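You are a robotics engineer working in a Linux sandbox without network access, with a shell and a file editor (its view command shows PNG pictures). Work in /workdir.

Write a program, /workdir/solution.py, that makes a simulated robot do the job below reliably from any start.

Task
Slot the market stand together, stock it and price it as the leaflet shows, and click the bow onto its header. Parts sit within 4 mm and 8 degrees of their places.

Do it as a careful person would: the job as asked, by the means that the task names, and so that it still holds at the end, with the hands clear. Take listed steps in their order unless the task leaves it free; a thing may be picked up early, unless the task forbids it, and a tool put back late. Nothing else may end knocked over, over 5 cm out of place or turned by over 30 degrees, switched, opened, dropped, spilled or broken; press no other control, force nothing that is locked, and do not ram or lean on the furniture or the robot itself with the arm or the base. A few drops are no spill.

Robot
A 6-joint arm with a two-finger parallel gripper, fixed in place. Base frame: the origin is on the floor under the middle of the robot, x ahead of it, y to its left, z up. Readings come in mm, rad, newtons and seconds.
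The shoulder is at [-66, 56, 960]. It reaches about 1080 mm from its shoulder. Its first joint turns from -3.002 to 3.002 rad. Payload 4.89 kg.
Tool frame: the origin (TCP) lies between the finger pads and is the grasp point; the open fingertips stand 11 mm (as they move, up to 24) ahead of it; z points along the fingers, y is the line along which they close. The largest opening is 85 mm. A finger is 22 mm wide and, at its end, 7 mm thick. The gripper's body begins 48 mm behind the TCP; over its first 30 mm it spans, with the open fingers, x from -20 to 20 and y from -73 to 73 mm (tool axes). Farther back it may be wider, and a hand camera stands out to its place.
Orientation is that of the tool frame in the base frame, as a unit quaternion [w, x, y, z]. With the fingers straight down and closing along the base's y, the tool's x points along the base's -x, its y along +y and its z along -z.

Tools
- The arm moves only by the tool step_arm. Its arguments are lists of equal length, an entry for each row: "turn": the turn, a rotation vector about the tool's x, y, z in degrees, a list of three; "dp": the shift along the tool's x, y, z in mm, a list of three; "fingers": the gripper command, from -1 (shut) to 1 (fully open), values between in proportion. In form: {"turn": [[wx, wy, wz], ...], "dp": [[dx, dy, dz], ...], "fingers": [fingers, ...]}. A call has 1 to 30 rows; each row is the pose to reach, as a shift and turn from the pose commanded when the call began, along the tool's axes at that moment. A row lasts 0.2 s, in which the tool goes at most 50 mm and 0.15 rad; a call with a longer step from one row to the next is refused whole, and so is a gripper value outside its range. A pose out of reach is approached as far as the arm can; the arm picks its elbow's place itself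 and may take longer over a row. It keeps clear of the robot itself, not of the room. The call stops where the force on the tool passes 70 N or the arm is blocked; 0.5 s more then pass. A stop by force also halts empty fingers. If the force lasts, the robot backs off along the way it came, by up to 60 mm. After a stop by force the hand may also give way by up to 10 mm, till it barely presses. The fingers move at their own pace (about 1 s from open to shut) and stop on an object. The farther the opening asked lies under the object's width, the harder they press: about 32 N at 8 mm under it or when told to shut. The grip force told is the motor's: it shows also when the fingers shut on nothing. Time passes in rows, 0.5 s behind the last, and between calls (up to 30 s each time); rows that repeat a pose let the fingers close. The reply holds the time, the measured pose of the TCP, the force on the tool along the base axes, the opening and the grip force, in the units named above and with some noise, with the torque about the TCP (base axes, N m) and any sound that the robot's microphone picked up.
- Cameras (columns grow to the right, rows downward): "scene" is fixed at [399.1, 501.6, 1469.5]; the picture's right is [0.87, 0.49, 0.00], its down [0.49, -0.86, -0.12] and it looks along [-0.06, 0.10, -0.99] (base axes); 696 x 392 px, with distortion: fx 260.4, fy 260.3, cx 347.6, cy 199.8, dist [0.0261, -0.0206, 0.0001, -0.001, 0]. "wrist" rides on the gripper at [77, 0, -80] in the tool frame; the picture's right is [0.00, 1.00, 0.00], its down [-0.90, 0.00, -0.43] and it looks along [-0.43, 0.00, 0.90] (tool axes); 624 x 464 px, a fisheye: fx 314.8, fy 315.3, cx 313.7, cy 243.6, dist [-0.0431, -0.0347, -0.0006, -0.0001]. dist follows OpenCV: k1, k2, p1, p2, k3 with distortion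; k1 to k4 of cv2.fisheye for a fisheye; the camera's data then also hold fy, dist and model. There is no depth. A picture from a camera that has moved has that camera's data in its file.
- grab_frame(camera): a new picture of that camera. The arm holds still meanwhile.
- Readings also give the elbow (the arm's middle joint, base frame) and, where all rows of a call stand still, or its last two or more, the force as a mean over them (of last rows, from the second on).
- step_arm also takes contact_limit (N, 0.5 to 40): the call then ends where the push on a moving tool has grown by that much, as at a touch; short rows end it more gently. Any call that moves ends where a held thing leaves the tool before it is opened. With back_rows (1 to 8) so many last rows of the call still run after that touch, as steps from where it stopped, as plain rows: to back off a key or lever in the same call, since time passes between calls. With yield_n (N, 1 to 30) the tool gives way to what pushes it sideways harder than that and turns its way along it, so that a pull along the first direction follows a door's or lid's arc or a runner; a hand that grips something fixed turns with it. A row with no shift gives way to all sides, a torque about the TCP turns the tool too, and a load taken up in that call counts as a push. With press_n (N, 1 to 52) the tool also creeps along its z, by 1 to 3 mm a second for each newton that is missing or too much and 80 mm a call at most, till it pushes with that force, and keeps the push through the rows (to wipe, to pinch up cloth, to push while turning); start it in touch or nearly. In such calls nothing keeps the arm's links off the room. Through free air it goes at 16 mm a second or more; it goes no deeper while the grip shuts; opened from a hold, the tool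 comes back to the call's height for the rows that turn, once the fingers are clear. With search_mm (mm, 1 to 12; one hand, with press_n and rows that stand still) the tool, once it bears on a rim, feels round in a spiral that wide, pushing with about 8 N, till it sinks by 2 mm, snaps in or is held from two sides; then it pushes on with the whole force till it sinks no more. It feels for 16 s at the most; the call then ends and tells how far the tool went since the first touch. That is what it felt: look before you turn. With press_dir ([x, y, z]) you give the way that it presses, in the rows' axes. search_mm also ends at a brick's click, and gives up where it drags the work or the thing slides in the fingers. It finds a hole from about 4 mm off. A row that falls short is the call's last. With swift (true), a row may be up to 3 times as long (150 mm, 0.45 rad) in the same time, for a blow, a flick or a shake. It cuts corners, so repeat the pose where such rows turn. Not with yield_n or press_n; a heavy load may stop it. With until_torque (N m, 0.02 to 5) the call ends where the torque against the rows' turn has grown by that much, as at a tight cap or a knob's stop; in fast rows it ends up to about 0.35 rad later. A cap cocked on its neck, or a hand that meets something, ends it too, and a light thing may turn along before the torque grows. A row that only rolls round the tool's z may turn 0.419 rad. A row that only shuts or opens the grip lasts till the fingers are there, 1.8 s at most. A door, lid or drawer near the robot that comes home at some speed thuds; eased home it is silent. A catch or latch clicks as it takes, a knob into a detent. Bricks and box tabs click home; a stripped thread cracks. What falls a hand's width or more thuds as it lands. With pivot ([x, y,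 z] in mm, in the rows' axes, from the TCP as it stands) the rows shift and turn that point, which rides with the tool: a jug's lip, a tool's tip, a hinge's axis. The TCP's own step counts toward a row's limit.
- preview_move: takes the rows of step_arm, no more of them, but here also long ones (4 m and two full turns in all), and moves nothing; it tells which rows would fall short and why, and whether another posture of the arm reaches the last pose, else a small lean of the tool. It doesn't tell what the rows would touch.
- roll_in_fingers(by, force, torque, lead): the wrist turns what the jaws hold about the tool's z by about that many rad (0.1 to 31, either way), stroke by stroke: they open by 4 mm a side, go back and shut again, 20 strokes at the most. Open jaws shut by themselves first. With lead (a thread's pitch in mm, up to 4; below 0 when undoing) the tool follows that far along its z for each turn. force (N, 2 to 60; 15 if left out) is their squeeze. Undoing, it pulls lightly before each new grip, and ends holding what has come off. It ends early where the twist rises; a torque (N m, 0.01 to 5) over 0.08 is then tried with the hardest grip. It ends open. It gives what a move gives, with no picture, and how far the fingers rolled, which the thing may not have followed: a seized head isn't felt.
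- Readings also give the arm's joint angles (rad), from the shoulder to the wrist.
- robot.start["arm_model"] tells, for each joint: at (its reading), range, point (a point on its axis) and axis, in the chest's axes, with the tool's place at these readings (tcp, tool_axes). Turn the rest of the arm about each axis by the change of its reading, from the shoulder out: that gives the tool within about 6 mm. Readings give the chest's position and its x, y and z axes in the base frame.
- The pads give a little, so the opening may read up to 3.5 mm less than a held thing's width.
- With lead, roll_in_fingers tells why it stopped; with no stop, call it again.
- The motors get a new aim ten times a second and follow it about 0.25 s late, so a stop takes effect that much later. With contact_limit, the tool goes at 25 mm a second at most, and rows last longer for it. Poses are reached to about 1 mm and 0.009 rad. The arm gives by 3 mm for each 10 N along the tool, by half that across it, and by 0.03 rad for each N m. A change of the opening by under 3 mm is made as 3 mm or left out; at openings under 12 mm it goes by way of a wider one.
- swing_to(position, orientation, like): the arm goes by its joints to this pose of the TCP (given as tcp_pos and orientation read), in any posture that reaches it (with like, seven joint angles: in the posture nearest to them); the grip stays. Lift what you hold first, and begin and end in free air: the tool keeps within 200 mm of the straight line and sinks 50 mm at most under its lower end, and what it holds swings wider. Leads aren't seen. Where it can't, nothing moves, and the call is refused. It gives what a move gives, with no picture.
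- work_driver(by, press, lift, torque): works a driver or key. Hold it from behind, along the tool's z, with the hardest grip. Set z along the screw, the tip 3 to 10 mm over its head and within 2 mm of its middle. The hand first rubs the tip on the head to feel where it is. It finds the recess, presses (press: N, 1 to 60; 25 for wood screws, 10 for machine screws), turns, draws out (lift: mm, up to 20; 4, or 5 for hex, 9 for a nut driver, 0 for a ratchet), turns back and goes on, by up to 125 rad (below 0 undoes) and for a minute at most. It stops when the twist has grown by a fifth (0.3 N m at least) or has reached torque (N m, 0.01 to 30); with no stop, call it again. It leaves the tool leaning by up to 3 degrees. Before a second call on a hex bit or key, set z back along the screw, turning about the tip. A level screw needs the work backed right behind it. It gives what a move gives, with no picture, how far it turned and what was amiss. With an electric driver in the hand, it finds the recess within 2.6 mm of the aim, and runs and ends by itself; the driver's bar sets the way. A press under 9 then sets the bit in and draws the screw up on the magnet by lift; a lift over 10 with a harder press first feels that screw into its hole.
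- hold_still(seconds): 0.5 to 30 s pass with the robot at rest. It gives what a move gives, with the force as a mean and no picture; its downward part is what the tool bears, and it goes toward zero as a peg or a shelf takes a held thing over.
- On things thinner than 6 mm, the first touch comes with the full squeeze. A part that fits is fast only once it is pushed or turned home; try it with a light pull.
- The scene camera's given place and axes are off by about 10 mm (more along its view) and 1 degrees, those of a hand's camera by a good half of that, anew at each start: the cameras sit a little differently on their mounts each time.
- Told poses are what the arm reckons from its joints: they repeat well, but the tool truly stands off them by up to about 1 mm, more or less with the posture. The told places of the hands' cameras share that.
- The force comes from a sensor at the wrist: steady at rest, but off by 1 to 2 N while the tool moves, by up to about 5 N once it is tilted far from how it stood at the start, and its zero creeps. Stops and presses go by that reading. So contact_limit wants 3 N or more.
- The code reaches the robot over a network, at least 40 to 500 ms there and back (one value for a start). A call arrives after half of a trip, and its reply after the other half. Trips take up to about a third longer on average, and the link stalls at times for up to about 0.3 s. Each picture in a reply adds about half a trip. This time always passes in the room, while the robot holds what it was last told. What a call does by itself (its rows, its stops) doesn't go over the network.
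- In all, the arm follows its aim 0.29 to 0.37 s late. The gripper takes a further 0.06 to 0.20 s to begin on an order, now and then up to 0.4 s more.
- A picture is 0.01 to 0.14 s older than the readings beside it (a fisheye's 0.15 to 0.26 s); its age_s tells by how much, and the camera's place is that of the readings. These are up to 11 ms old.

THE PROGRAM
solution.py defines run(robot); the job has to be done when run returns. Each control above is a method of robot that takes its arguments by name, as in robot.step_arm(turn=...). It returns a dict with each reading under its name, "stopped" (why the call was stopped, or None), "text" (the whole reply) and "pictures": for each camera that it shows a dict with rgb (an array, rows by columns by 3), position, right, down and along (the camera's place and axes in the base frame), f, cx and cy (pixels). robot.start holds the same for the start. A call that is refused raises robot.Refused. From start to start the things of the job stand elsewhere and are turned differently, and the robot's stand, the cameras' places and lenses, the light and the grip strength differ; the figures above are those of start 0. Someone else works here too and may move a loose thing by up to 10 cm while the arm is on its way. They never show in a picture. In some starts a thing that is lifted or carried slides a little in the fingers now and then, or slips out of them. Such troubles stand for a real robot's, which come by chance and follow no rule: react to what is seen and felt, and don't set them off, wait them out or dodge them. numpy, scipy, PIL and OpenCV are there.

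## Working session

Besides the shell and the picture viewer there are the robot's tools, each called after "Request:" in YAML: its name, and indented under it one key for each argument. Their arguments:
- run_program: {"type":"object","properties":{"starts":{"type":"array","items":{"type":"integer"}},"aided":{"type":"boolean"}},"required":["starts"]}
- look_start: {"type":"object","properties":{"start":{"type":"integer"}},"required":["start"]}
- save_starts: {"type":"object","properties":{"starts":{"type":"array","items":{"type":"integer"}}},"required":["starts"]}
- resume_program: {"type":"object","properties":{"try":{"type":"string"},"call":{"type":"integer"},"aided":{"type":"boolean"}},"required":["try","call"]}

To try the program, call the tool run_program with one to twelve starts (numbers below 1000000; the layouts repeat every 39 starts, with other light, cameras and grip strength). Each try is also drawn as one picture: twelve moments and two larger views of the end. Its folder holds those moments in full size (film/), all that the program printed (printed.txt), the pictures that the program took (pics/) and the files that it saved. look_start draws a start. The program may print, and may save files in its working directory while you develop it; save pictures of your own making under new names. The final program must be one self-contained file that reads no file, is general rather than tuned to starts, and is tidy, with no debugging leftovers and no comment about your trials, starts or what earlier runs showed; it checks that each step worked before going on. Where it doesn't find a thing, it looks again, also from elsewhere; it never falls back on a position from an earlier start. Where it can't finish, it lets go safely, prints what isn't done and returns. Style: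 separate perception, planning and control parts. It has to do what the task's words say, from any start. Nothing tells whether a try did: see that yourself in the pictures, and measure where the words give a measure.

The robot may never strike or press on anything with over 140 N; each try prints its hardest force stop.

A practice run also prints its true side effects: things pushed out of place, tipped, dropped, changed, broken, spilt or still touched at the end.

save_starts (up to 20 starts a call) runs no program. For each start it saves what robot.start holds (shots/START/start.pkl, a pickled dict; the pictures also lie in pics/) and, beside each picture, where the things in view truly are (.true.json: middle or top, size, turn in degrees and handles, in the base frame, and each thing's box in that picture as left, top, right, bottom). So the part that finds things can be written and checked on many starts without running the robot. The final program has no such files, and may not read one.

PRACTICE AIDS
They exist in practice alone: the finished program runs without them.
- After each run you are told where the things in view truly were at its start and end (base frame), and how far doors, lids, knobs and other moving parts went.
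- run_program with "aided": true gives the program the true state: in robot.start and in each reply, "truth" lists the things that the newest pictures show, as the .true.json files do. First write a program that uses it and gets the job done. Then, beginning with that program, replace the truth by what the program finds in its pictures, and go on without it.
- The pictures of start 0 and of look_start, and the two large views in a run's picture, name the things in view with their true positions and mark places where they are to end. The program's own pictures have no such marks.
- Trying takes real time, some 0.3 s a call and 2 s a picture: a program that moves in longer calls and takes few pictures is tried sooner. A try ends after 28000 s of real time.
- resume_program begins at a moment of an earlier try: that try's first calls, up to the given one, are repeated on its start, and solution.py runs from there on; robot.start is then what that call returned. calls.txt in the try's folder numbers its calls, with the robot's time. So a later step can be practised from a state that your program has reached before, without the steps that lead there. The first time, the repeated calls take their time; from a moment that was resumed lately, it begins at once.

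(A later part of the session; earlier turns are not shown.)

Request:
run_program:
  starts: [6032,6072,6112,6152,6192,6235,6278,6279,6319,6359,6399,6439]

```text
start 6032: the program ran to its end; ended at 1317 s after 842 calls; force stops 0; side effects: none; picture: runs/054_start6032/film.png
truly, at the start (base frame, mm): plywood stand base middle [427.0, 563.0, 769.0], turned -47.0 degrees; stepped side middle [558.0, 427.0, 884.0], turned -45.0 degrees; stepped side middle [583.0, 402.0, 884.0], turned -45.0 degrees; pink header board middle [769.0, 457.0, 799.0], turned -45.0 degrees; teal name strip middle [748.0, 437.0, 781.0], turned -45.0 degrees; white stand shelf middle [118.0, 750.0, 783.0], turned -46.0 degrees; pink bath fizzer middle [632.0, 290.0, 790.0], turned -45.0 degrees; blue bath fizzer middle [676.0, 246.0, 790.0], turned -45.0 degrees; yellow bath fizzer middle [588.0, 334.0, 790.0], turned -45.0 degrees; yellow price card middle [586.0, 258.0, 792.0], turned -45.0 degrees; white stand shelf middle [179.0, 809.0, 783.0], turned -46.0 degrees; green votive candle middle [733.0, 291.0, 793.0], turned -57.0 degrees; orange votive candle middle [635.0, 380.0, 793.0], turned -45.0 degrees; purple votive candle middle [679.0, 337.0, 793.0], turned -45.0 degrees; green price card middle [626.0, 217.0, 792.0], turned -45.0 degrees; white stand shelf middle [241.0, 868.0, 783.0], turned -46.0 degrees
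truly, at the end (base frame, mm): plywood stand base middle [427.0, 563.0, 769.0], turned -47.0 degrees; stepped side middle [502.0, 480.0, 883.0], turned -47.0 degrees; stepped side middle [350.0, 644.0, 883.0], turned -47.0 degrees; pink header board middle [502.0, 633.0, 992.0], turned -47.0 degrees; teal name strip middle [350.0, 491.0, 794.0], turned -47.0 degrees; white stand shelf middle [379.0, 519.0, 815.0], turned -47.0 degrees; pink bath fizzer middle [325.0, 577.0, 835.0], turned 13.0 degrees; blue bath fizzer middle [361.0, 538.0, 835.0], turned 13.0 degrees; yellow bath fizzer middle [397.0, 499.0, 835.0], turned 13.0 degrees; yellow price card middle [427.0, 456.0, 836.0], turned -47.0 degrees; white stand shelf middle [424.0, 561.0, 850.0], turned -47.0 degrees; green votive candle middle [371.0, 618.0, 872.0], turned -58.0 degrees; orange votive candle middle [406.0, 580.0, 872.0], turned -48.0 degrees; purple votive candle middle [442.0, 541.0, 872.0], turned -47.0 degrees; green price card middle [471.0, 498.0, 871.0], turned -47.0 degrees; white stand shelf middle [470.0, 603.0, 885.0], turned -47.0 degrees
calls 842 pics 149 cpu 91 time 1317.0

start 6072: the program ran to its end; ended at 1387 s after 866 calls; force stops 0; side effects: none; picture: runs/054_start6072/film.png
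truly, at the start (base frame, mm): plywood stand base middle [475.0, 669.0, 769.0], turned -45.0 degrees; stepped side middle [592.0, 529.0, 884.0], turned -47.0 degrees; stepped side middle [616.0, 503.0, 884.0], turned -47.0 degrees; pink header board middle [804.0, 550.0, 799.0], turned -47.0 degrees; teal name strip middle [782.0, 531.0, 781.0], turned -47.0 degrees; white stand shelf middle [192.0, 823.0, 783.0], turned -45.0 degrees; pink bath fizzer middle [660.0, 389.0, 790.0], turned -47.0 degrees; blue bath fizzer middle [702.0, 343.0, 790.0], turned -47.0 degrees; yellow bath fizzer middle [605.0, 429.0, 790.0], turned -129.0 degrees; yellow price card middle [613.0, 358.0, 792.0], turned -47.0 degrees; white stand shelf middle [252.0, 883.0, 783.0], turned -45.0 degrees; green votive candle middle [751.0, 388.0, 793.0], turned -47.0 degrees; orange votive candle middle [667.0, 479.0, 793.0], turned -47.0 degrees; purple votive candle middle [709.0, 433.0, 793.0], turned -47.0 degrees; green price card middle [651.0, 316.0, 792.0], turned -47.0 degrees; white stand shelf middle [313.0, 943.0, 783.0], turned -45.0 degrees
truly, at the end (base frame, mm): plywood stand base middle [449.0, 643.0, 769.0], turned -45.0 degrees; stepped side middle [370.0, 721.0, 883.0], turned -45.0 degrees; stepped side middle [528.0, 562.0, 883.0], turned -45.0 degrees; pink header board middle [522.0, 716.0, 992.0], turned -45.0 degrees; teal name strip middle [375.0, 569.0, 794.0], turned -45.0 degrees; white stand shelf middle [404.0, 597.0, 815.0], turned -45.0 degrees; pink bath fizzer middle [348.0, 652.0, 835.0], turned -78.0 degrees; blue bath fizzer middle [385.0, 616.0, 835.0], turned 15.0 degrees; yellow bath fizzer middle [422.0, 578.0, 835.0], turned -96.0 degrees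; yellow price card middle [454.0, 536.0, 836.0], turned -45.0 degrees; white stand shelf middle [447.0, 641.0, 850.0], turned -45.0 degrees; green votive candle middle [392.0, 695.0, 872.0], turned -44.0 degrees; orange votive candle middle [428.0, 660.0, 872.0], turned -45.0 degrees; purple votive candle middle [465.0, 621.0, 872.0], turned -45.0 degrees; green price card middle [496.0, 581.0, 871.0], turned -45.0 degrees; white stand shelf middle [491.0, 684.0, 885.0], turned -45.0 degrees
calls 866 pics 157 cpu 91 time 1386.8

start 6112: the program ran to its end; ended at 1104 s after 728 calls; force stops 0; side effects: none; picture: runs/054_start6112/film.png
truly, at the start (base frame, mm): plywood stand base middle [332.0, 653.0, 769.0], turned -40.0 degrees; stepped side middle [463.0, 531.0, 884.0], turned -45.0 degrees; stepped side middle [488.0, 506.0, 884.0], turned -45.0 degrees; pink header board middle [674.0, 562.0, 799.0], turned -45.0 degrees; teal name strip middle [654.0, 541.0, 781.0], turned -45.0 degrees; white stand shelf middle [39.0, 793.0, 783.0], turned 127.0 degrees; pink bath fizzer middle [538.0, 394.0, 790.0], turned -45.0 degrees; blue bath fizzer middle [582.0, 350.0, 790.0], turned -45.0 degrees; yellow bath fizzer middle [494.0, 438.0, 790.0], turned -45.0 degrees; yellow price card middle [491.0, 362.0, 792.0], turned -45.0 degrees; white stand shelf middle [148.0, 861.0, 783.0], turned -43.0 degrees; green votive candle middle [628.0, 397.0, 793.0], turned -45.0 degrees; orange votive candle middle [540.0, 484.0, 793.0], turned -45.0 degrees; purple votive candle middle [584.0, 441.0, 793.0], turned -45.0 degrees; green price card middle [532.0, 321.0, 792.0], turned -45.0 degrees; white stand shelf middle [172.0, 943.0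, 783.0], turned -45.0 degrees
truly, at the end (base frame, mm): plywood stand base middle [332.0, 653.0, 769.0], turned -40.0 degrees; stepped side middle [418.0, 581.0, 883.0], turned -40.0 degrees; stepped side middle [246.0, 725.0, 883.0], turned -40.0 degrees; pink header board middle [399.0, 732.0, 992.0], turned -40.0 degrees; teal name strip middle [265.0, 573.0, 794.0], turned -40.0 degrees; white stand shelf middle [291.0, 605.0, 815.0], turned -40.0 degrees; pink bath fizzer middle [232.0, 655.0, 835.0], turned 20.0 degrees; blue bath fizzer middle [272.0, 622.0, 835.0], turned -130.0 degrees; yellow bath fizzer middle [311.0, 587.0, 835.0], turned -10.0 degrees; yellow price card middle [347.0, 550.0, 836.0], turned -40.0 degrees; white stand shelf middle [331.0, 651.0, 850.0], turned -40.0 degrees; green votive candle middle [271.0, 700.0, 872.0], turned -40.0 degrees; orange votive candle middle [311.0, 669.0, 872.0], turned -40.0 degrees; purple votive candle middle [351.0, 633.0, 872.0], turned -40.0 degrees; green price card middle [385.0, 595.0, 871.0], turned -40.0 degrees; white stand shelf middle [371.0, 699.0, 885.0], turned -40.0 degrees
calls 728 pics 125 cpu 63 time 1103.8

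start 6152: the program ran to its end; ended at 1043 s after 692 calls; force stops 0; side effects: none; picture: runs/054_start6152/film.png
truly, at the start (base frame, mm): plywood stand base middle [289.0, 713.0, 769.0], turned -46.0 degrees; stepped side middle [424.0, 564.0, 884.0], turned -50.0 degrees; stepped side middle [447.0, 537.0, 884.0], turned -50.0 degrees; pink header board middle [637.0, 576.0, 799.0], turned -50.0 degrees; teal name strip middle [615.0, 557.0, 781.0], turned -50.0 degrees; white stand shelf middle [9.0, 847.0, 783.0], turned -40.0 degrees; pink bath fizzer middle [486.0, 421.0, 790.0], turned -50.0 degrees; blue bath fizzer middle [526.0, 373.0, 790.0], turned -50.0 degrees; yellow bath fizzer middle [446.0, 468.0, 790.0], turned -50.0 degrees; yellow price card middle [437.0, 393.0, 792.0], turned -50.0 degrees; green votive candle middle [577.0, 415.0, 793.0], turned -50.0 degrees; orange votive candle middle [497.0, 511.0, 793.0], turned -50.0 degrees; purple votive candle middle [537.0, 463.0, 793.0], turned -50.0 degrees; green price card middle [474.0, 349.0, 792.0], turned -50.0 degrees; blue mini lotion middle [547.0, 553.0, 804.0], turned -50.0 degrees; pink mini lotion middle [587.0, 505.0, 804.0], turned -50.0 degrees
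truly, at the end (base frame, mm): plywood stand base middle [289.0, 713.0, 769.0], turned -46.0 degrees; stepped side middle [367.0, 632.0, 883.0], turned -46.0 degrees; stepped side middle [210.0, 792.0, 883.0], turned -46.0 degrees; pink header board middle [362.0, 785.0, 992.0], turned -46.0 degrees; teal name strip middle [214.0, 639.0, 794.0], turned -46.0 degrees; white stand shelf middle [243.0, 667.0, 815.0], turned -46.0 degrees; pink bath fizzer middle [189.0, 724.0, 835.0], turned -76.0 degrees; blue bath fizzer middle [224.0, 685.0, 835.0], turned 75.0 degrees; yellow bath fizzer middle [262.0, 648.0, 835.0], turned -15.0 degrees; yellow price card middle [292.0, 606.0, 836.0], turned -45.0 degrees; white stand shelf middle [287.0, 711.0, 850.0], turned -46.0 degrees; green votive candle middle [232.0, 765.0, 872.0], turned -45.0 degrees; orange votive candle middle [268.0, 730.0, 872.0], turned -45.0 degrees; purple votive candle middle [305.0, 691.0, 872.0], turned -46.0 degrees; green price card middle [336.0, 649.0, 871.0], turned -45.0 degrees; white stand shelf middle [331.0, 754.0, 885.0], turned -45.0 degrees
calls 692 pics 121 cpu 65 time 1042.6

start 6192: the program ran to its end; ended at 1518 s after 1058 calls; force stops 0; side effects: none; picture: runs/054_start6192/film.png
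truly, at the start (base frame, mm): plywood stand base middle [437.0, 703.0, 769.0], turned -44.0 degrees; stepped side middle [568.0, 580.0, 884.0], turned -50.0 degrees; stepped side middle [592.0, 553.0, 884.0], turned -50.0 degrees; pink header board middle [781.0, 593.0, 799.0], turned -50.0 degrees; teal name strip middle [759.0, 574.0, 781.0], turned -50.0 degrees; white stand shelf middle [159.0, 837.0, 783.0], turned -43.0 degrees; pink bath fizzer middle [631.0, 437.0, 790.0], turned -50.0 degrees; blue bath fizzer middle [671.0, 390.0, 790.0], turned -50.0 degrees; yellow bath fizzer middle [591.0, 485.0, 790.0], turned -50.0 degrees; yellow price card middle [583.0, 409.0, 792.0], turned -50.0 degrees; white stand shelf middle [217.0, 899.0, 783.0], turned -43.0 degrees; green votive candle middle [722.0, 433.0, 793.0], turned -50.0 degrees; orange votive candle middle [642.0, 527.0, 793.0], turned -50.0 degrees; purple votive candle middle [682.0, 480.0, 793.0], turned -50.0 degrees; green price card middle [619.0, 365.0, 792.0], turned -50.0 degrees; white stand shelf middle [275.0, 961.0, 783.0], turned -43.0 degrees
truly, at the end (base frame, mm): plywood stand base middle [424.0, 690.0, 769.0], turned -44.0 degrees; stepped side middle [504.0, 611.0, 883.0], turned -45.0 degrees; stepped side middle [344.0, 768.0, 883.0], turned -45.0 degrees; pink header board middle [497.0, 764.0, 992.0], turned -45.0 degrees; teal name strip middle [351.0, 616.0, 794.0], turned -44.0 degrees; white stand shelf middle [379.0, 644.0, 815.0], turned -45.0 degrees; pink bath fizzer middle [323.0, 699.0, 835.0], turned 16.0 degrees; blue bath fizzer middle [360.0, 662.0, 835.0], turned 15.0 degrees; yellow bath fizzer middle [397.0, 625.0, 835.0], turned -14.0 degrees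; yellow price card middle [428.0, 583.0, 836.0], turned -45.0 degrees; white stand shelf middle [423.0, 688.0, 850.0], turned -45.0 degrees; green votive candle middle [367.0, 742.0, 872.0], turned -44.0 degrees; orange votive candle middle [403.0, 706.0, 872.0], turned -45.0 degrees; purple votive candle middle [441.0, 669.0, 872.0], turned -45.0 degrees; green price card middle [473.0, 627.0, 871.0], turned -45.0 degrees; white stand shelf middle [466.0, 732.0, 885.0], turned -45.0 degrees
Not done: blue card, as it leans, and there is no way to take it.
calls 1058 pics 189 cpu 114 time 1518.1

start 6235: the program ran to its end; ended at 1974 s after 1246 calls; force stops 0; side effects: none; picture: runs/054_start6235/film.png
truly, at the start (base frame, mm): plywood stand base middle [403.0, 601.0, 769.0], turned -45.0 degrees; stepped side middle [518.0, 452.0, 884.0], turned -45.0 degrees; stepped side middle [543.0, 426.0, 884.0], turned -45.0 degrees; pink header board middle [729.0, 480.0, 799.0], turned -45.0 degrees; teal name strip middle [708.0, 460.0, 781.0], turned -45.0 degrees; white stand shelf middle [129.0, 709.0, 783.0], turned 145.0 degrees; pink bath fizzer middle [591.0, 314.0, 790.0], turned -45.0 degrees; blue bath fizzer middle [635.0, 270.0, 790.0], turned -45.0 degrees; yellow bath fizzer middle [548.0, 358.0, 790.0], turned -45.0 degrees; yellow price card middle [544.0, 282.0, 792.0], turned -45.0 degrees; white stand shelf middle [182.0, 812.0, 783.0], turned -45.0 degrees; green votive candle middle [682.0, 316.0, 793.0], turned -45.0 degrees; orange votive candle middle [595.0, 404.0, 793.0], turned -45.0 degrees; purple votive candle middle [638.0, 360.0, 793.0], turned -45.0 degrees; green price card middle [584.0, 241.0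, 792.0], turned -45.0 degrees; white stand shelf middle [243.0, 872.0, 783.0], turned -45.0 degrees
truly, at the end (base frame, mm): plywood stand base middle [403.0, 601.0, 769.0], turned -45.0 degrees; stepped side middle [481.0, 521.0, 883.0], turned -45.0 degrees; stepped side middle [323.0, 680.0, 883.0], turned -45.0 degrees; pink header board middle [476.0, 674.0, 992.0], turned -45.0 degrees; teal name strip middle [329.0, 527.0, 794.0], turned -45.0 degrees; white stand shelf middle [401.0, 599.0, 850.0], turned -45.0 degrees; pink bath fizzer middle [303.0, 612.0, 835.0], turned 15.0 degrees; blue bath fizzer middle [339.0, 574.0, 835.0], turned 105.0 degrees; yellow bath fizzer middle [377.0, 537.0, 835.0], turned 15.0 degrees; yellow price card middle [408.0, 494.0, 836.0], turned -45.0 degrees; white stand shelf middle [358.0, 556.0, 815.0], turned -45.0 degrees; green votive candle middle [346.0, 654.0, 872.0], turned -44.0 degrees; orange votive candle middle [382.0, 618.0, 872.0], turned -45.0 degrees; purple votive candle middle [420.0, 580.0, 872.0], turned -47.0 degrees; green price card middle [450.0, 538.0, 871.0], turned -45.0 degrees; white stand shelf middle [445.0, 643.0, 885.0], turned -45.0 degrees
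Not done: pink lotion, as the work was broken off.
calls 1246 pics 250 cpu 474 time 1974.2

start 6278: the program ran to its end; ended at 1359 s after 914 calls; force stops 0; side effects: none; picture: runs/054_start6278/film.png
truly, at the start (base frame, mm): plywood stand base middle [472.0, 661.0, 769.0], turned -42.0 degrees; stepped side middle [606.0, 525.0, 884.0], turned -45.0 degrees; stepped side middle [632.0, 499.0, 884.0], turned -45.0 degrees; pink header board middle [818.0, 554.0, 799.0], turned -45.0 degrees; teal name strip middle [797.0, 534.0, 781.0], turned -45.0 degrees; white stand shelf middle [185.0, 818.0, 783.0], turned -45.0 degrees; pink bath fizzer middle [681.0, 387.0, 790.0], turned -45.0 degrees; blue bath fizzer middle [724.0, 343.0, 790.0], turned -45.0 degrees; yellow bath fizzer middle [637.0, 431.0, 790.0], turned -45.0 degrees; yellow price card middle [634.0, 355.0, 792.0], turned -45.0 degrees; white stand shelf middle [246.0, 878.0, 783.0], turned -45.0 degrees; green votive candle middle [771.0, 390.0, 793.0], turned -45.0 degrees; orange votive candle middle [693.0, 483.0, 793.0], turned -130.0 degrees; purple votive candle middle [727.0, 434.0, 793.0], turned -45.0 degrees; green price card middle [674.0, 315.0, 792.0], turned -45.0 degrees; white stand shelf middle [284.0, 959.0, 783.0], turned 135.0 degrees
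truly, at the end (base frame, mm): plywood stand base middle [448.0, 634.0, 769.0], turned -42.0 degrees; stepped side middle [531.0, 560.0, 883.0], turned -42.0 degrees; stepped side middle [364.0, 708.0, 883.0], turned -42.0 degrees; pink header board middle [517.0, 711.0, 992.0], turned -42.0 degrees; teal name strip middle [379.0, 556.0, 794.0], turned -42.0 degrees; white stand shelf middle [405.0, 587.0, 815.0], turned -42.0 degrees; pink bath fizzer middle [346.0, 639.0, 835.0], turned 19.0 degrees; blue bath fizzer middle [386.0, 605.0, 835.0], turned 18.0 degrees; yellow bath fizzer middle [426.0, 569.0, 835.0], turned 18.0 degrees; yellow price card middle [459.0, 529.0, 836.0], turned -41.0 degrees; white stand shelf middle [447.0, 633.0, 850.0], turned -42.0 degrees; green votive candle middle [389.0, 684.0, 872.0], turned -41.0 degrees; orange votive candle middle [428.0, 650.0, 872.0], turned -126.0 degrees; purple votive candle middle [466.0, 617.0, 872.0], turned -42.0 degrees; green price card middle [501.0, 576.0, 871.0], turned -42.0 degrees; white stand shelf middle [488.0, 679.0, 885.0], turned -41.0 degrees
calls 914 pics 164 cpu 97 time 1358.9

start 6279: the program ran to its end; ended at 1888 s after 1005 calls; force stops 0; side effects: none; picture: runs/054_start6279/film.png
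truly, at the start (base frame, mm): plywood stand base middle [505.0, 628.0, 769.0], turned -48.0 degrees; stepped side middle [628.0, 498.0, 884.0], turned -45.0 degrees; stepped side middle [654.0, 473.0, 884.0], turned -45.0 degrees; pink header board middle [839.0, 529.0, 799.0], turned -45.0 degrees; teal name strip middle [819.0, 508.0, 781.0], turned -45.0 degrees; white stand shelf middle [224.0, 782.0, 783.0], turned -45.0 degrees; pink bath fizzer middle [703.0, 361.0, 790.0], turned -45.0 degrees; blue bath fizzer middle [747.0, 317.0, 790.0], turned -45.0 degrees; yellow bath fizzer middle [659.0, 405.0, 790.0], turned -45.0 degrees; yellow price card middle [656.0, 329.0, 792.0], turned -45.0 degrees; white stand shelf middle [285.0, 841.0, 783.0], turned -45.0 degrees; green votive candle middle [793.0, 364.0, 793.0], turned -45.0 degrees; orange votive candle middle [706.0, 451.0, 793.0], turned -45.0 degrees; purple votive candle middle [749.0, 408.0, 793.0], turned -45.0 degrees; green price card middle [697.0, 288.0, 792.0], turned -45.0 degrees; white stand shelf middle [345.0, 901.0, 783.0], turned -45.0 degrees
truly, at the end (base frame, mm): plywood stand base middle [478.0, 603.0, 769.0], turned -48.0 degrees; stepped side middle [553.0, 520.0, 883.0], turned -48.0 degrees; stepped side middle [402.0, 685.0, 883.0], turned -48.0 degrees; pink header board middle [554.0, 673.0, 992.0], turned -48.0 degrees; teal name strip middle [401.0, 533.0, 794.0], turned -48.0 degrees; white stand shelf middle [429.0, 560.0, 815.0], turned -48.0 degrees; pink bath fizzer middle [376.0, 618.0, 835.0], turned -141.0 degrees; blue bath fizzer middle [412.0, 579.0, 835.0], turned 16.0 degrees; yellow bath fizzer middle [447.0, 540.0, 835.0], turned 1.0 degrees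; yellow price card middle [475.0, 497.0, 836.0], turned -47.0 degrees; white stand shelf middle [476.0, 602.0, 850.0], turned -48.0 degrees; green votive candle middle [423.0, 660.0, 872.0], turned -46.0 degrees; orange votive candle middle [458.0, 621.0, 872.0], turned -48.0 degrees; purple votive candle middle [494.0, 582.0, 872.0], turned -52.0 degrees; green price card middle [522.0, 539.0, 871.0], turned -48.0 degrees; white stand shelf middle [521.0, 643.0, 885.0], turned -48.0 degrees
calls 1005 pics 190 cpu 137 time 1887.5

start 6319: the program ran to its end; ended at 1993 s after 1158 calls; force stops 0; side effects: none; picture: runs/054_start6319/film.png
truly, at the start (base frame, mm): plywood stand base middle [325.0, 595.0, 769.0], turned -44.0 degrees; stepped side middle [451.0, 463.0, 884.0], turned -45.0 degrees; stepped side middle [477.0, 437.0, 884.0], turned -45.0 degrees; pink header board middle [663.0, 493.0, 799.0], turned -45.0 degrees; teal name strip middle [642.0, 472.0, 781.0], turned -45.0 degrees; white stand shelf middle [26.0, 774.0, 783.0], turned -44.0 degrees; pink bath fizzer middle [526.0, 325.0, 790.0], turned -45.0 degrees; blue bath fizzer middle [570.0, 281.0, 790.0], turned -45.0 degrees; yellow bath fizzer middle [482.0, 369.0, 790.0], turned -45.0 degrees; yellow price card middle [480.0, 293.0, 792.0], turned -45.0 degrees; white stand shelf middle [85.0, 835.0, 783.0], turned -44.0 degrees; green votive candle middle [621.0, 315.0, 793.0], turned 144.0 degrees; orange votive candle middle [529.0, 416.0, 793.0], turned -45.0 degrees; purple votive candle middle [572.0, 383.0, 793.0], turned 46.0 degrees; green price card middle [520.0, 253.0, 792.0], turned -45.0 degrees; white stand shelf middle [145.0, 896.0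, 783.0], turned -44.0 degrees
truly, at the end (base frame, mm): plywood stand base middle [325.0, 595.0, 769.0], turned -44.0 degrees; stepped side middle [405.0, 517.0, 883.0], turned -45.0 degrees; stepped side middle [245.0, 674.0, 883.0], turned -45.0 degrees; pink header board middle [399.0, 669.0, 992.0], turned -45.0 degrees; teal name strip middle [252.0, 521.0, 794.0], turned -44.0 degrees; white stand shelf middle [324.0, 594.0, 850.0], turned -44.0 degrees; pink bath fizzer middle [225.0, 604.0, 835.0], turned 17.0 degrees; blue bath fizzer middle [262.0, 568.0, 835.0], turned 15.0 degrees; yellow bath fizzer middle [300.0, 532.0, 835.0], turned 15.0 degrees; yellow price card middle [332.0, 490.0, 836.0], turned -44.0 degrees; white stand shelf middle [281.0, 550.0, 815.0], turned -44.0 degrees; green votive candle middle [268.0, 648.0, 872.0], turned 145.0 degrees; orange votive candle middle [305.0, 613.0, 872.0], turned -44.0 degrees; purple votive candle middle [343.0, 575.0, 872.0], turned 48.0 degrees; green price card middle [375.0, 534.0, 871.0], turned -44.0 degrees; white stand shelf middle [368.0, 638.0, 885.0], turned -44.0 degrees
Not done: blue card, as it leans, and there is no way to take it.
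calls 1158 pics 222 cpu 161 time 1992.8

start 6359: the program ran to its end; ended at 1374 s after 772 calls; force stops 0; side effects: none; picture: runs/054_start6359/film.png
truly, at the start (base frame, mm): plywood stand base middle [314.0, 663.0, 769.0], turned -39.0 degrees; stepped side middle [455.0, 516.0, 884.0], turned -39.0 degrees; stepped side middle [482.0, 493.0, 884.0], turned -39.0 degrees; pink header board middle [662.0, 567.0, 799.0], turned -39.0 degrees; teal name strip middle [643.0, 545.0, 781.0], turned -39.0 degrees; white stand shelf middle [51.0, 822.0, 783.0], turned -45.0 degrees; pink bath fizzer middle [542.0, 387.0, 790.0], turned -39.0 degrees; blue bath fizzer middle [590.0, 348.0, 790.0], turned -39.0 degrees; yellow bath fizzer middle [494.0, 426.0, 790.0], turned -39.0 degrees; yellow price card middle [499.0, 350.0, 792.0], turned -39.0 degrees; white stand shelf middle [111.0, 883.0, 783.0], turned -45.0 degrees; green votive candle middle [632.0, 399.0, 793.0], turned -39.0 degrees; orange votive candle middle [536.0, 477.0, 793.0], turned -39.0 degrees; purple votive candle middle [584.0, 438.0, 793.0], turned -39.0 degrees; green price card middle [543.0, 314.0, 792.0], turned -39.0 degrees; white stand shelf middle [171.0, 943.0, 783.0], turned -45.0 degrees
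truly, at the end (base frame, mm): plywood stand base middle [314.0, 662.0, 769.0], turned -39.0 degrees; stepped side middle [402.0, 592.0, 883.0], turned -39.0 degrees; stepped side middle [226.0, 732.0, 883.0], turned -39.0 degrees; pink header board middle [379.0, 743.0, 992.0], turned -39.0 degrees; teal name strip middle [249.0, 581.0, 794.0], turned -39.0 degrees; white stand shelf middle [275.0, 613.0, 815.0], turned -39.0 degrees; pink bath fizzer middle [214.0, 661.0, 835.0], turned 22.0 degrees; blue bath fizzer middle [254.0, 628.0, 835.0], turned 82.0 degrees; yellow bath fizzer middle [296.0, 596.0, 835.0], turned 22.0 degrees; yellow price card middle [331.0, 558.0, 836.0], turned -39.0 degrees; white stand shelf middle [313.0, 661.0, 850.0], turned -38.0 degrees; green votive candle middle [251.0, 709.0, 872.0], turned -37.0 degrees; orange votive candle middle [292.0, 677.0, 872.0], turned -39.0 degrees; purple votive candle middle [333.0, 645.0, 872.0], turned -38.0 degrees; green price card middle [370.0, 606.0, 871.0], turned -39.0 degrees; white stand shelf middle [352.0, 709.0, 885.0], turned -38.0 degrees
calls 772 pics 136 cpu 68 time 1373.5

start 6399: the program ran to its end; ended at 1338 s after 863 calls; force stops 0; side effects: none; picture: runs/054_start6399/film.png
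truly, at the start (base frame, mm): plywood stand base middle [444.0, 542.0, 769.0], turned -40.0 degrees; stepped side middle [559.0, 402.0, 884.0], turned -44.0 degrees; stepped side middle [585.0, 377.0, 884.0], turned -44.0 degrees; pink header board middle [770.0, 434.0, 799.0], turned -44.0 degrees; teal name strip middle [750.0, 413.0, 781.0], turned -44.0 degrees; white stand shelf middle [158.0, 708.0, 783.0], turned -49.0 degrees; pink bath fizzer middle [635.0, 265.0, 790.0], turned -44.0 degrees; blue bath fizzer middle [680.0, 222.0, 790.0], turned -44.0 degrees; yellow bath fizzer middle [591.0, 308.0, 790.0], turned -44.0 degrees; white stand shelf middle [187.0, 789.0, 783.0], turned -47.0 degrees; green votive candle middle [726.0, 269.0, 793.0], turned -44.0 degrees; orange votive candle middle [637.0, 356.0, 793.0], turned -44.0 degrees; purple votive candle middle [682.0, 312.0, 793.0], turned -44.0 degrees; white stand shelf middle [250.0, 847.0, 783.0], turned -47.0 degrees; blue mini lotion middle [683.0, 403.0, 804.0], turned -44.0 degrees; pink mini lotion middle [728.0, 359.0, 804.0], turned -44.0 degrees
truly, at the end (base frame, mm): plywood stand base middle [443.0, 541.0, 769.0], turned -40.0 degrees; stepped side middle [357.0, 612.0, 883.0], turned -40.0 degrees; stepped side middle [529.0, 469.0, 883.0], turned -40.0 degrees; pink header board middle [509.0, 621.0, 992.0], turned -40.0 degrees; teal name strip middle [377.0, 461.0, 794.0], turned -39.0 degrees; white stand shelf middle [403.0, 492.0, 815.0], turned -40.0 degrees; pink bath fizzer middle [343.0, 542.0, 835.0], turned 21.0 degrees; blue bath fizzer middle [383.0, 508.0, 835.0], turned 21.0 degrees; yellow bath fizzer middle [424.0, 475.0, 835.0], turned 20.0 degrees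; yellow price card middle [458.0, 437.0, 836.0], turned -40.0 degrees; white stand shelf middle [442.0, 539.0, 850.0], turned -40.0 degrees; green votive candle middle [381.0, 588.0, 872.0], turned -39.0 degrees; orange votive candle middle [422.0, 555.0, 872.0], turned 73.0 degrees; purple votive candle middle [461.0, 522.0, 872.0], turned -39.0 degrees; green price card middle [497.0, 483.0, 871.0], turned -39.0 degrees; white stand shelf middle [481.0, 587.0, 885.0], turned -40.0 degrees
calls 863 pics 157 cpu 135 time 1337.4

start 6439: the program ran to its end; ended at 2697 s after 1761 calls; force stops 0; side effects: hang tag on the floor; hang tag on the floor; hang tag on the floor; hang tag was pushed out of place; hang tag was pushed out of place; hang tag was pushed out of place; picture: runs/054_start6439/film.png
truly, at the start (base frame, mm): plywood stand base middle [272.0, 629.0, 769.0], turned -46.0 degrees; stepped side middle [416.0, 498.0, 884.0], turned -45.0 degrees; stepped side middle [441.0, 473.0, 884.0], turned -45.0 degrees; pink header board middle [627.0, 528.0, 799.0], turned -45.0 degrees; teal name strip middle [606.0, 508.0, 781.0], turned -45.0 degrees; white stand shelf middle [1.0, 790.0, 783.0], turned -43.0 degrees; pink bath fizzer middle [491.0, 361.0, 790.0], turned -45.0 degrees; blue bath fizzer middle [534.0, 317.0, 790.0], turned -45.0 degrees; yellow bath fizzer middle [447.0, 405.0, 790.0], turned -45.0 degrees; yellow price card middle [444.0, 329.0, 792.0], turned -45.0 degrees; white stand shelf middle [60.0, 851.0, 783.0], turned -43.0 degrees; green votive candle middle [581.0, 364.0, 793.0], turned -45.0 degrees; orange votive candle middle [493.0, 451.0, 793.0], turned -45.0 degrees; purple votive candle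 middle [537.0, 408.0, 793.0], turned -45.0 degrees; green price card middle [485.0, 288.0, 792.0], turned -45.0 degrees; white stand shelf middle [118.0, 913.0, 783.0], turned -43.0 degrees
truly, at the end (base frame, mm): plywood stand base middle [179.0, 868.0, 769.0], turned -44.0 degrees; stepped side middle [259.0, 791.0, 883.0], turned -44.0 degrees; stepped side middle [98.0, 946.0, 883.0], turned -44.0 degrees; pink header board middle [601.0, 548.0, 799.0], turned -42.0 degrees; teal name strip middle [106.0, 793.0, 794.0], turned -44.0 degrees; white stand shelf middle [134.0, 824.0, 815.0], turned -44.0 degrees; pink bath fizzer middle [79.0, 877.0, 835.0], turned 18.0 degrees; blue bath fizzer middle [116.0, 842.0, 835.0], turned -14.0 degrees; yellow bath fizzer middle [154.0, 807.0, 835.0], turned -16.0 degrees; yellow price card middle [429.0, 339.0, 792.0], turned -42.0 degrees; white stand shelf middle [177.0, 869.0, 850.0], turned -44.0 degrees; green votive candle middle [122.0, 922.0, 872.0], turned -43.0 degrees; orange votive candle middle [159.0, 887.0, 872.0], turned 50.0 degrees; purple votive candle middle [196.0, 851.0, 872.0], turned -56.0 degrees; green price card middle [472.0, 301.0, 792.0], turned -42.0 degrees; white stand shelf middle [220.0, 913.0, 885.0], turned -44.0 degrees
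Not done: name strip, as the fingers met something.
Not done: front shelf, as it was not found.
Not done: middle shelf, as the work was broken off.
Not done: back shelf, as the work was broken off.
Not done: pink fizzer, as the work was broken off.
Not done: blue fizzer, as the work was broken off.
Not done: yellow fizzer, as the work was broken off.
Not done: green candle, as the work was broken off.
Not done: orange candle, as the work was broken off.
Not done: purple candle, as the work was broken off.
Not done: blue lotion, as it was not found.
Not done: pink lotion, as the work was broken off.
Not done: green lotion, as the work was broken off.
Not done: yellow card, as the work was broken off.
Not done: green card, as the work was broken off.
Not done: blue card, as the work was broken off.
Not done: header, as the work was broken off.
Not done: bow, as the work was broken off.
calls 1761 pics 395 cpu 328 time 2697.1
```

```bash
cd /workdir; MAX=30 W=200 python dev/sum.py 054_start6439; MAX=22 W=220 python dev/sum.py 054_start6192 054_start6319
```

```text
== 054_start6439
blue fizzer c0.7 [0 0 13] 0 54.0 [0 -0 -14] g40.0 H0.62(2,10,-1)
   SET blue fizzer it has slid in the fingers
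blue lotion c0.0 [0 0 27] 0 54.0 [0 -0 6] g40.0
   call 492 714.2 [262.4, 727.3, 963.4] 24.8 heard: thud, thud
   DROP blue lotion [-76.2 60.5 154.1] [0.1 -0.8 0.6]
   SET blue lotion it slipped out of the fingers
   call 493 716.1 [259.4, 718.9, 1117.9] 24.8 heard: thud
   call 494 718.1 [259.5, 718.9, 1117.7] 85.2 heard: thud
   SET astray pink fizzer 0.003541643682290038
   SET astray blue fizzer 0.0
   SET astray yellow fizzer 0.0
   SET astray green candle 0.0
   SET astray orange candle 0.0
   SET astray purple candle 0.0
   SET astray pink fizzer 0.0
   SET astray blue fizzer 0.0
   SET astray yellow fizzer 0.0
   SET astray green candle 0.0
   SET astray orange candle 0.0
   SET astray purple candle 0.0
   SET astray pink fizzer 0.0
   SET astray blue fizzer 0.005597227233161552
   SET astray yellow fizzer 3.3913858658831414e-05
   SET astray green candle 0.0005992425889940648
   SET astray orange candle 0.0
   SET astray purple candle 0.0
   SET astray blue fizzer 0.0
   SET astray yellow fizzer 0.0
   SET astray green candle 0.0
== 054_start6192
   PULL middle shelf [-14. -14.3 -0. ] cost 0.4
middle shelf c0.4 [0 0 1] 0 70.0 [0 -0 -77] g55.9
back shelf c3.7 [17 0 2] 9 73.1 [4 20 -80] g57.1 H0.29(0,2,-0) |10.7 w5.4 w5.1 f-6.4
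bow c6.1 [0 -3 36] 0.0 85 [54 -11 12]
   call 698 999.3 [669.3, 280.8, 790.4] 67.9 stopped in row 1: the held thing left the tool; the com g67.9
   call 699 1000.6 [671.1, 279.7, 806.5] 64.8 stopped in row 3: the held thing left the tool; the co
   DROP bow [453.4 -74.4 30.5] [83. 15.3 2.2]
   SET bow it slipped out of the fingers R:bluelotion M0.62 0.73 [-1.3 3.2 0.8] [2.2 0.9 0.1] R:greenlotion M0.61 0.63 [0.2 2.7 0.8] [2.9 0. 0.1]
bow c6.7 [0 -4 36] 0.0 85 [64 -13 12]
   call 750 1086.2 [672.6, 280.0, 791.5] 70.3 stopped in row 1: the held thing left the tool; the co g70.3 |7.3 w7.5 f7.3 f7.4 f5.8 f6.7 f3.7 f3.8 |11.1 |11.1 |11.0 w11.4 |8.0 w8.0 f7.7 f7.8 f6.3 f7.7 f3.0 f0.5 |10.7 w10
   call 834 1208.7 [485.0, 750.3, 1063.3] 64.3 stopped in row 2: the held thing left the tool; the c
   DROP bow [0.7 102.4 259.4] [-0.2 -9. 179.5]
   SET bow it slipped out of the fingers R:bluelotion M0.63 0.72 [-1.4 3.2 0.9] [2.1 0.9 0.1] R:pinklotion M0.66 0.81 [-0.9 2.4 0.7] [2.2 0.6 0.1] R:greenlotion M0.62 0.65 [0.4 2.8 0.9] [2.8 -0.3 0.1] R:yellowcard M0.63 
bow c1.0 [0 -6 31] 0.0 85 [39 -8 11] g77.3 H0.72(0,-0,1) H0.73(-0,0,-1) snap |0.3
   SET blue card it leans, and there is no way to take it
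   SET blue card it leans, and there is no way to take it R:bluelotion M0.62 0.73 [-1.5 3.2 0.9] [2.2 1. 0.1] R:pinklotion M0.66 0.8 [-0.8 2.3 0.9] [2.2 0.6 0.1] R:greenlotion M0.61 0.64 [0.4 2.7 1.1] [3. -0.2 0.1]
   SET not done blue card it leans, and there is no way to take it
== 054_start6319
middle shelf c0.2 [0 0 1] 0 70.0 [0 -0 -73] g56.2
   call 156 284.0 [101.6, 707.6, 862.6] 18.4 stopped in row 9: the held thing left the tool; the com
   DROP middle shelf [-239.1 -78.4 82.1] [0. -0.1 1.4]
   SET front shelf it slipped out of the fingers
back shelf c4.5 [1 0 1] 6 67.0 [-1 -5 -76] g56.9
   call 274 493.3 [168.6, 818.3, 911.5] 7.9 stopped in row 7: the held thing left the tool; the comm
   DROP back shelf [-267.9 49.2 130.4] [5.1 -0.1 0.9]
   SET back shelf it slipped out of the fingers
back shelf c0.3 [0 0 1] 0 70.0 [0 -0 -76] g56.2
   call 331 595.9 [138.7, 785.9, 899.0] 9.4 stopped in row 5: the held thing left the tool; the comm
   DROP back shelf [-267.1 3.1 117.3] [-0. -0.1 6.1]
   SET back shelf it slipped out of the fingers
back shelf c0.2 [1 0 1] 0 70.0 [-1 -5 -76] g56.2
   call 387 697.0 [149.3, 811.8, 907.9] 40.3 stopped in row 7: the held thing left the tool; the com
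   DROP back shelf [-279.3 29.1 127.2] [-0. 5.7 1.8]
   SET back shelf it slipped out of the fingers
green candle c0.0 [0 0 24] 0 54.0 [0 -0 22]
   SET astray purple candle 0.0
   SET green candle things have been moved
yellow card c0.6 [0 0 33] 0 16.0 [0 -0 100] g2.2
   call 781 1346.0 [483.7, 295.2, 841.8] 0.0 stopped in row 3: the held thing left the tool; the com
```

View /workdir/runs/054_start6439/film.png

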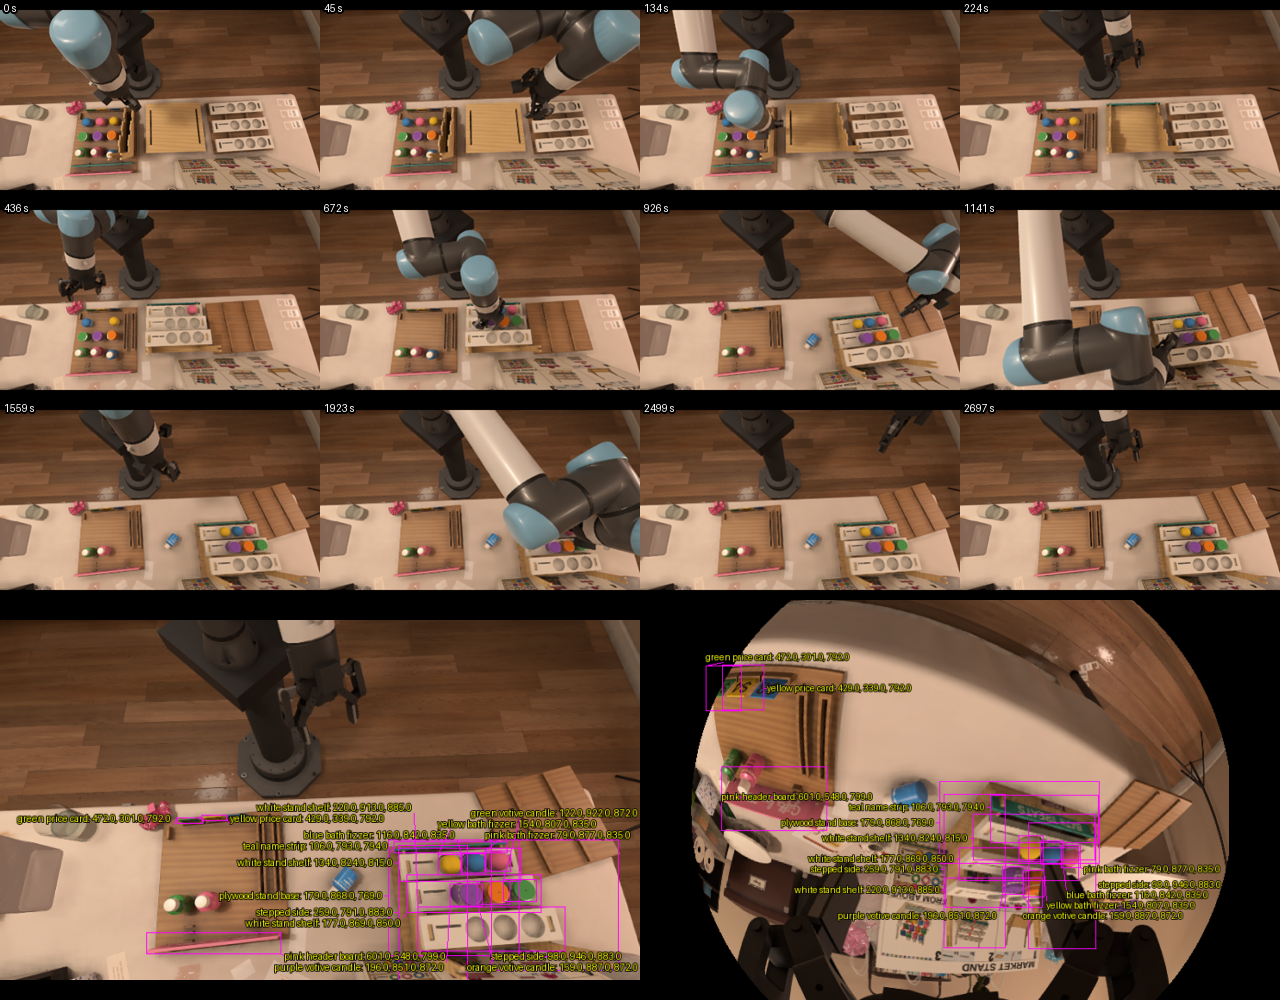

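```bash
cd /workdir; awk '$1>=482 && $1<=496' runs/054_start6439/steps.txt | cut -c1-260; grep -n "MOVE blue lotion" -A22 runs/054_start6439/log.txt | head -40 | cut -c1-200
```

```text
482 698.8 rows 4 [ 0.  0. 24.] [ 0. -0.  0.] 0.27 {'contact_limit': 5} -> [548.5, 512.4, 817.9] [-0.6, 0.3, 0.8] [-0.08, -0.09, 0.01] 54.2 0.1  [0.62, 0.7, 0.0, 1.48, 2.18, 1.57, -0.52] [279.0, 165.0, 1285.1]
483 699.7 rows 1 [0. 0. 0.] [0. 0. 0.] 0.27  -> [548.5, 512.4, 818.0] [-0.5, 0.6, 1.0] [-0.11, -0.08, 0.02] 54.2 0.1  [0.62, 0.7, 0.0, 1.48, 2.18, 1.57, -0.52] [279.0, 165.0, 1285.1]
485 701.5 rows 1 [-0.4 -0.3  0.2] [-0.   0.  -0.1] -1.0  -> [548.5, 512.5, 817.0] [-0.4, 0.6, 2.5] [-0.08, -0.03, 0.01] 40.0 37.9  [0.62, 0.7, 0.0, 1.48, 2.19, 1.57, -0.52] [279.0, 165.0, 1285.1]
486 702.4 rows 1 [0. 0. 0.] [0. 0. 0.] -1.0  -> [548.5, 512.5, 817.0] [-1.0, 0.3, 2.3] [-0.05, -0.11, 0.02] 40.0 38.1  [0.62, 0.7, 0.0, 1.48, 2.19, 1.57, -0.52] [279.0, 165.0, 1285.1]
487 703.7 rows 3 [ -0.  -0. -16.] [0. 0. 0.] -1.0  -> [549.0, 512.7, 833.5] [-0.9, 0.4, 0.3] [-0.06, -0.13, 0.0] 40.0 37.8  [0.62, 0.68, 0.0, 1.47, 2.15, 1.57, -0.52] [274.0, 161.0, 1289.9]
488 704.6 rows 1 [0. 0. 0.] [0. 0. 0.] -1.0  -> [549.0, 512.7, 833.3] [-1.0, 0.6, 0.2] [-0.09, -0.16, 0.0] 40.0 38.1  [0.62, 0.68, 0.0, 1.47, 2.15, 1.57, -0.52] [274.0, 161.0, 1289.9]
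490 705.9 rows 1 [-0.  -0.  -6.1] [-0.  0.  0.] -1.0  -> [549.0, 512.7, 839.4] [0.1, 0.2, 0.2] [-0.03, 0.02, 0.0] 39.7 0.4  [0.62, 0.67, 0.0, 1.47, 2.14, 1.57, -0.52] [271.9, 160.0, 1291.9]
491 712.7 rows 30 [ -60.   322.7 -124. ] [ 0.  -0.3  0.1] -1.0  -> [283.4, 700.8, 963.9] [6.3, -2.6, 1.6] [-0.26, -0.48, 0.01] 24.8 37.3  [1.09, 0.61, 0.0, 1.22, 1.84, 1.59, -0.05] [168.0, 220.1, 1308.2]
492 714.2 rows 4 [-15.3  29.9   0.1] [-0.  -0.   0.3] -1.0  -> [262.4, 727.3, 963.4] [6.3, -2.2, 1.8] [-0.21, -0.57, -0.01] 24.8 37.8  [1.13, 0.66, 0.0, 1.14, 1.81, 1.59, -0.01] [166.3, 239.0, 1295.0]
493 716.1 rows 6 [   8.1   -3.5 -154.9] [-0.   0.9 -5.4] -1.0  -> [259.4, 718.9, 1117.9] [-0.5, 0.6, -0.3] [-0.08, -0.07, 0.01] 24.8 37.6  [1.12, 0.62, 0.0, 0.8, 1.41, 1.57, -0.11] [161.9, 227.0, 1304.8]
494 718.1 rows 1 [-0. -0.  0.] [0. 0. 0.] 1.0  -> [259.5, 718.9, 1117.7] [-0.8, 0.3, 0.0] [-0.05, -0.11, 0.0] 85.2 0.1  [1.12, 0.62, 0.0, 0.8, 1.42, 1.57, -0.1] [161.9, 227.0, 1304.8]
495 719.1 rows 1 [-0. -0.  0.] [ 0. -0. -0.] 1.0  -> [259.5, 719.0, 1117.7] [-0.4, 0.6, 0.3] [-0.09, -0.04, -0.01] 85.2 0.1  [1.12, 0.62, 0.0, 0.8, 1.42, 1.57, -0.1] [161.9, 227.0, 1304.8]
496 720.0 rows 1 [0. 0. 0.] [0. 0. 0.] 1.0  -> [259.5, 719.0, 1117.7] [-0.6, 0.5, 0.2] [-0.07, -0.08, -0.01] 85.2 0.0  [1.12, 0.62, 0.0, 0.8, 1.42, 1.57, -0.1] [161.9, 227.0, 1304.8]
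305:MOVE blue lotion cost 0.0 [ 0.  0. 27.] 0 54.0 [ 0. -0.  6.]
306-   pic 85 call 480 t 695.9
307-  confirm blue lotion 0.48 0.63 [-0.3  0.2  0. ] [0. 0. 0.]
308-   pic 86 call 484 t 699.7
309-  confirm blue lotion 0.44 0.68 [-0.1  0.7  0. ] [0. 0. 0.]
310-  confirm blue lotion 0.41 0.65 [ 0.2 -0.3  0. ] [ 0.  0. -0.]
311-  gripped blue lotion 40.0 [0.3 0.6 0.4] [ 0.1 -0.1 -0.1]
312-   pic 87 call 489 t 704.6
313-  in hand 0.54 [-0.  -0.1  0.3] [-0.   0.3  0. ] 0.54 0.54
314-!! call 492 714.2 [262.4, 727.3, 963.4] 24.8 heard: thud, thud
315-DROP blue lotion [-76.2  60.5 154.1] [ 0.1 -0.8  0.6]
316-SET blue lotion it slipped out of the fingers
317-!! call 493 716.1 [259.4, 718.9, 1117.9] 24.8 heard: thud
318-!! call 494 718.1 [259.5, 718.9, 1117.7] 85.2 heard: thud
319-   pic 88 call 497 t 720.0
320-   pic 89 call 501 t 724.9
321-   pic 90 call 505 t 730.9
322-  follow tray 0.33 0.71 [-25.7  -3.6  -0. ] [0.  0.  3.1]
323-SET astray pink fizzer 0.003541643682290038
324-SET astray blue fizzer 0.0
325-SET astray yellow fizzer 0.0
326-SET astray green candle 0.0
327-SET astray orange candle 0.0
```

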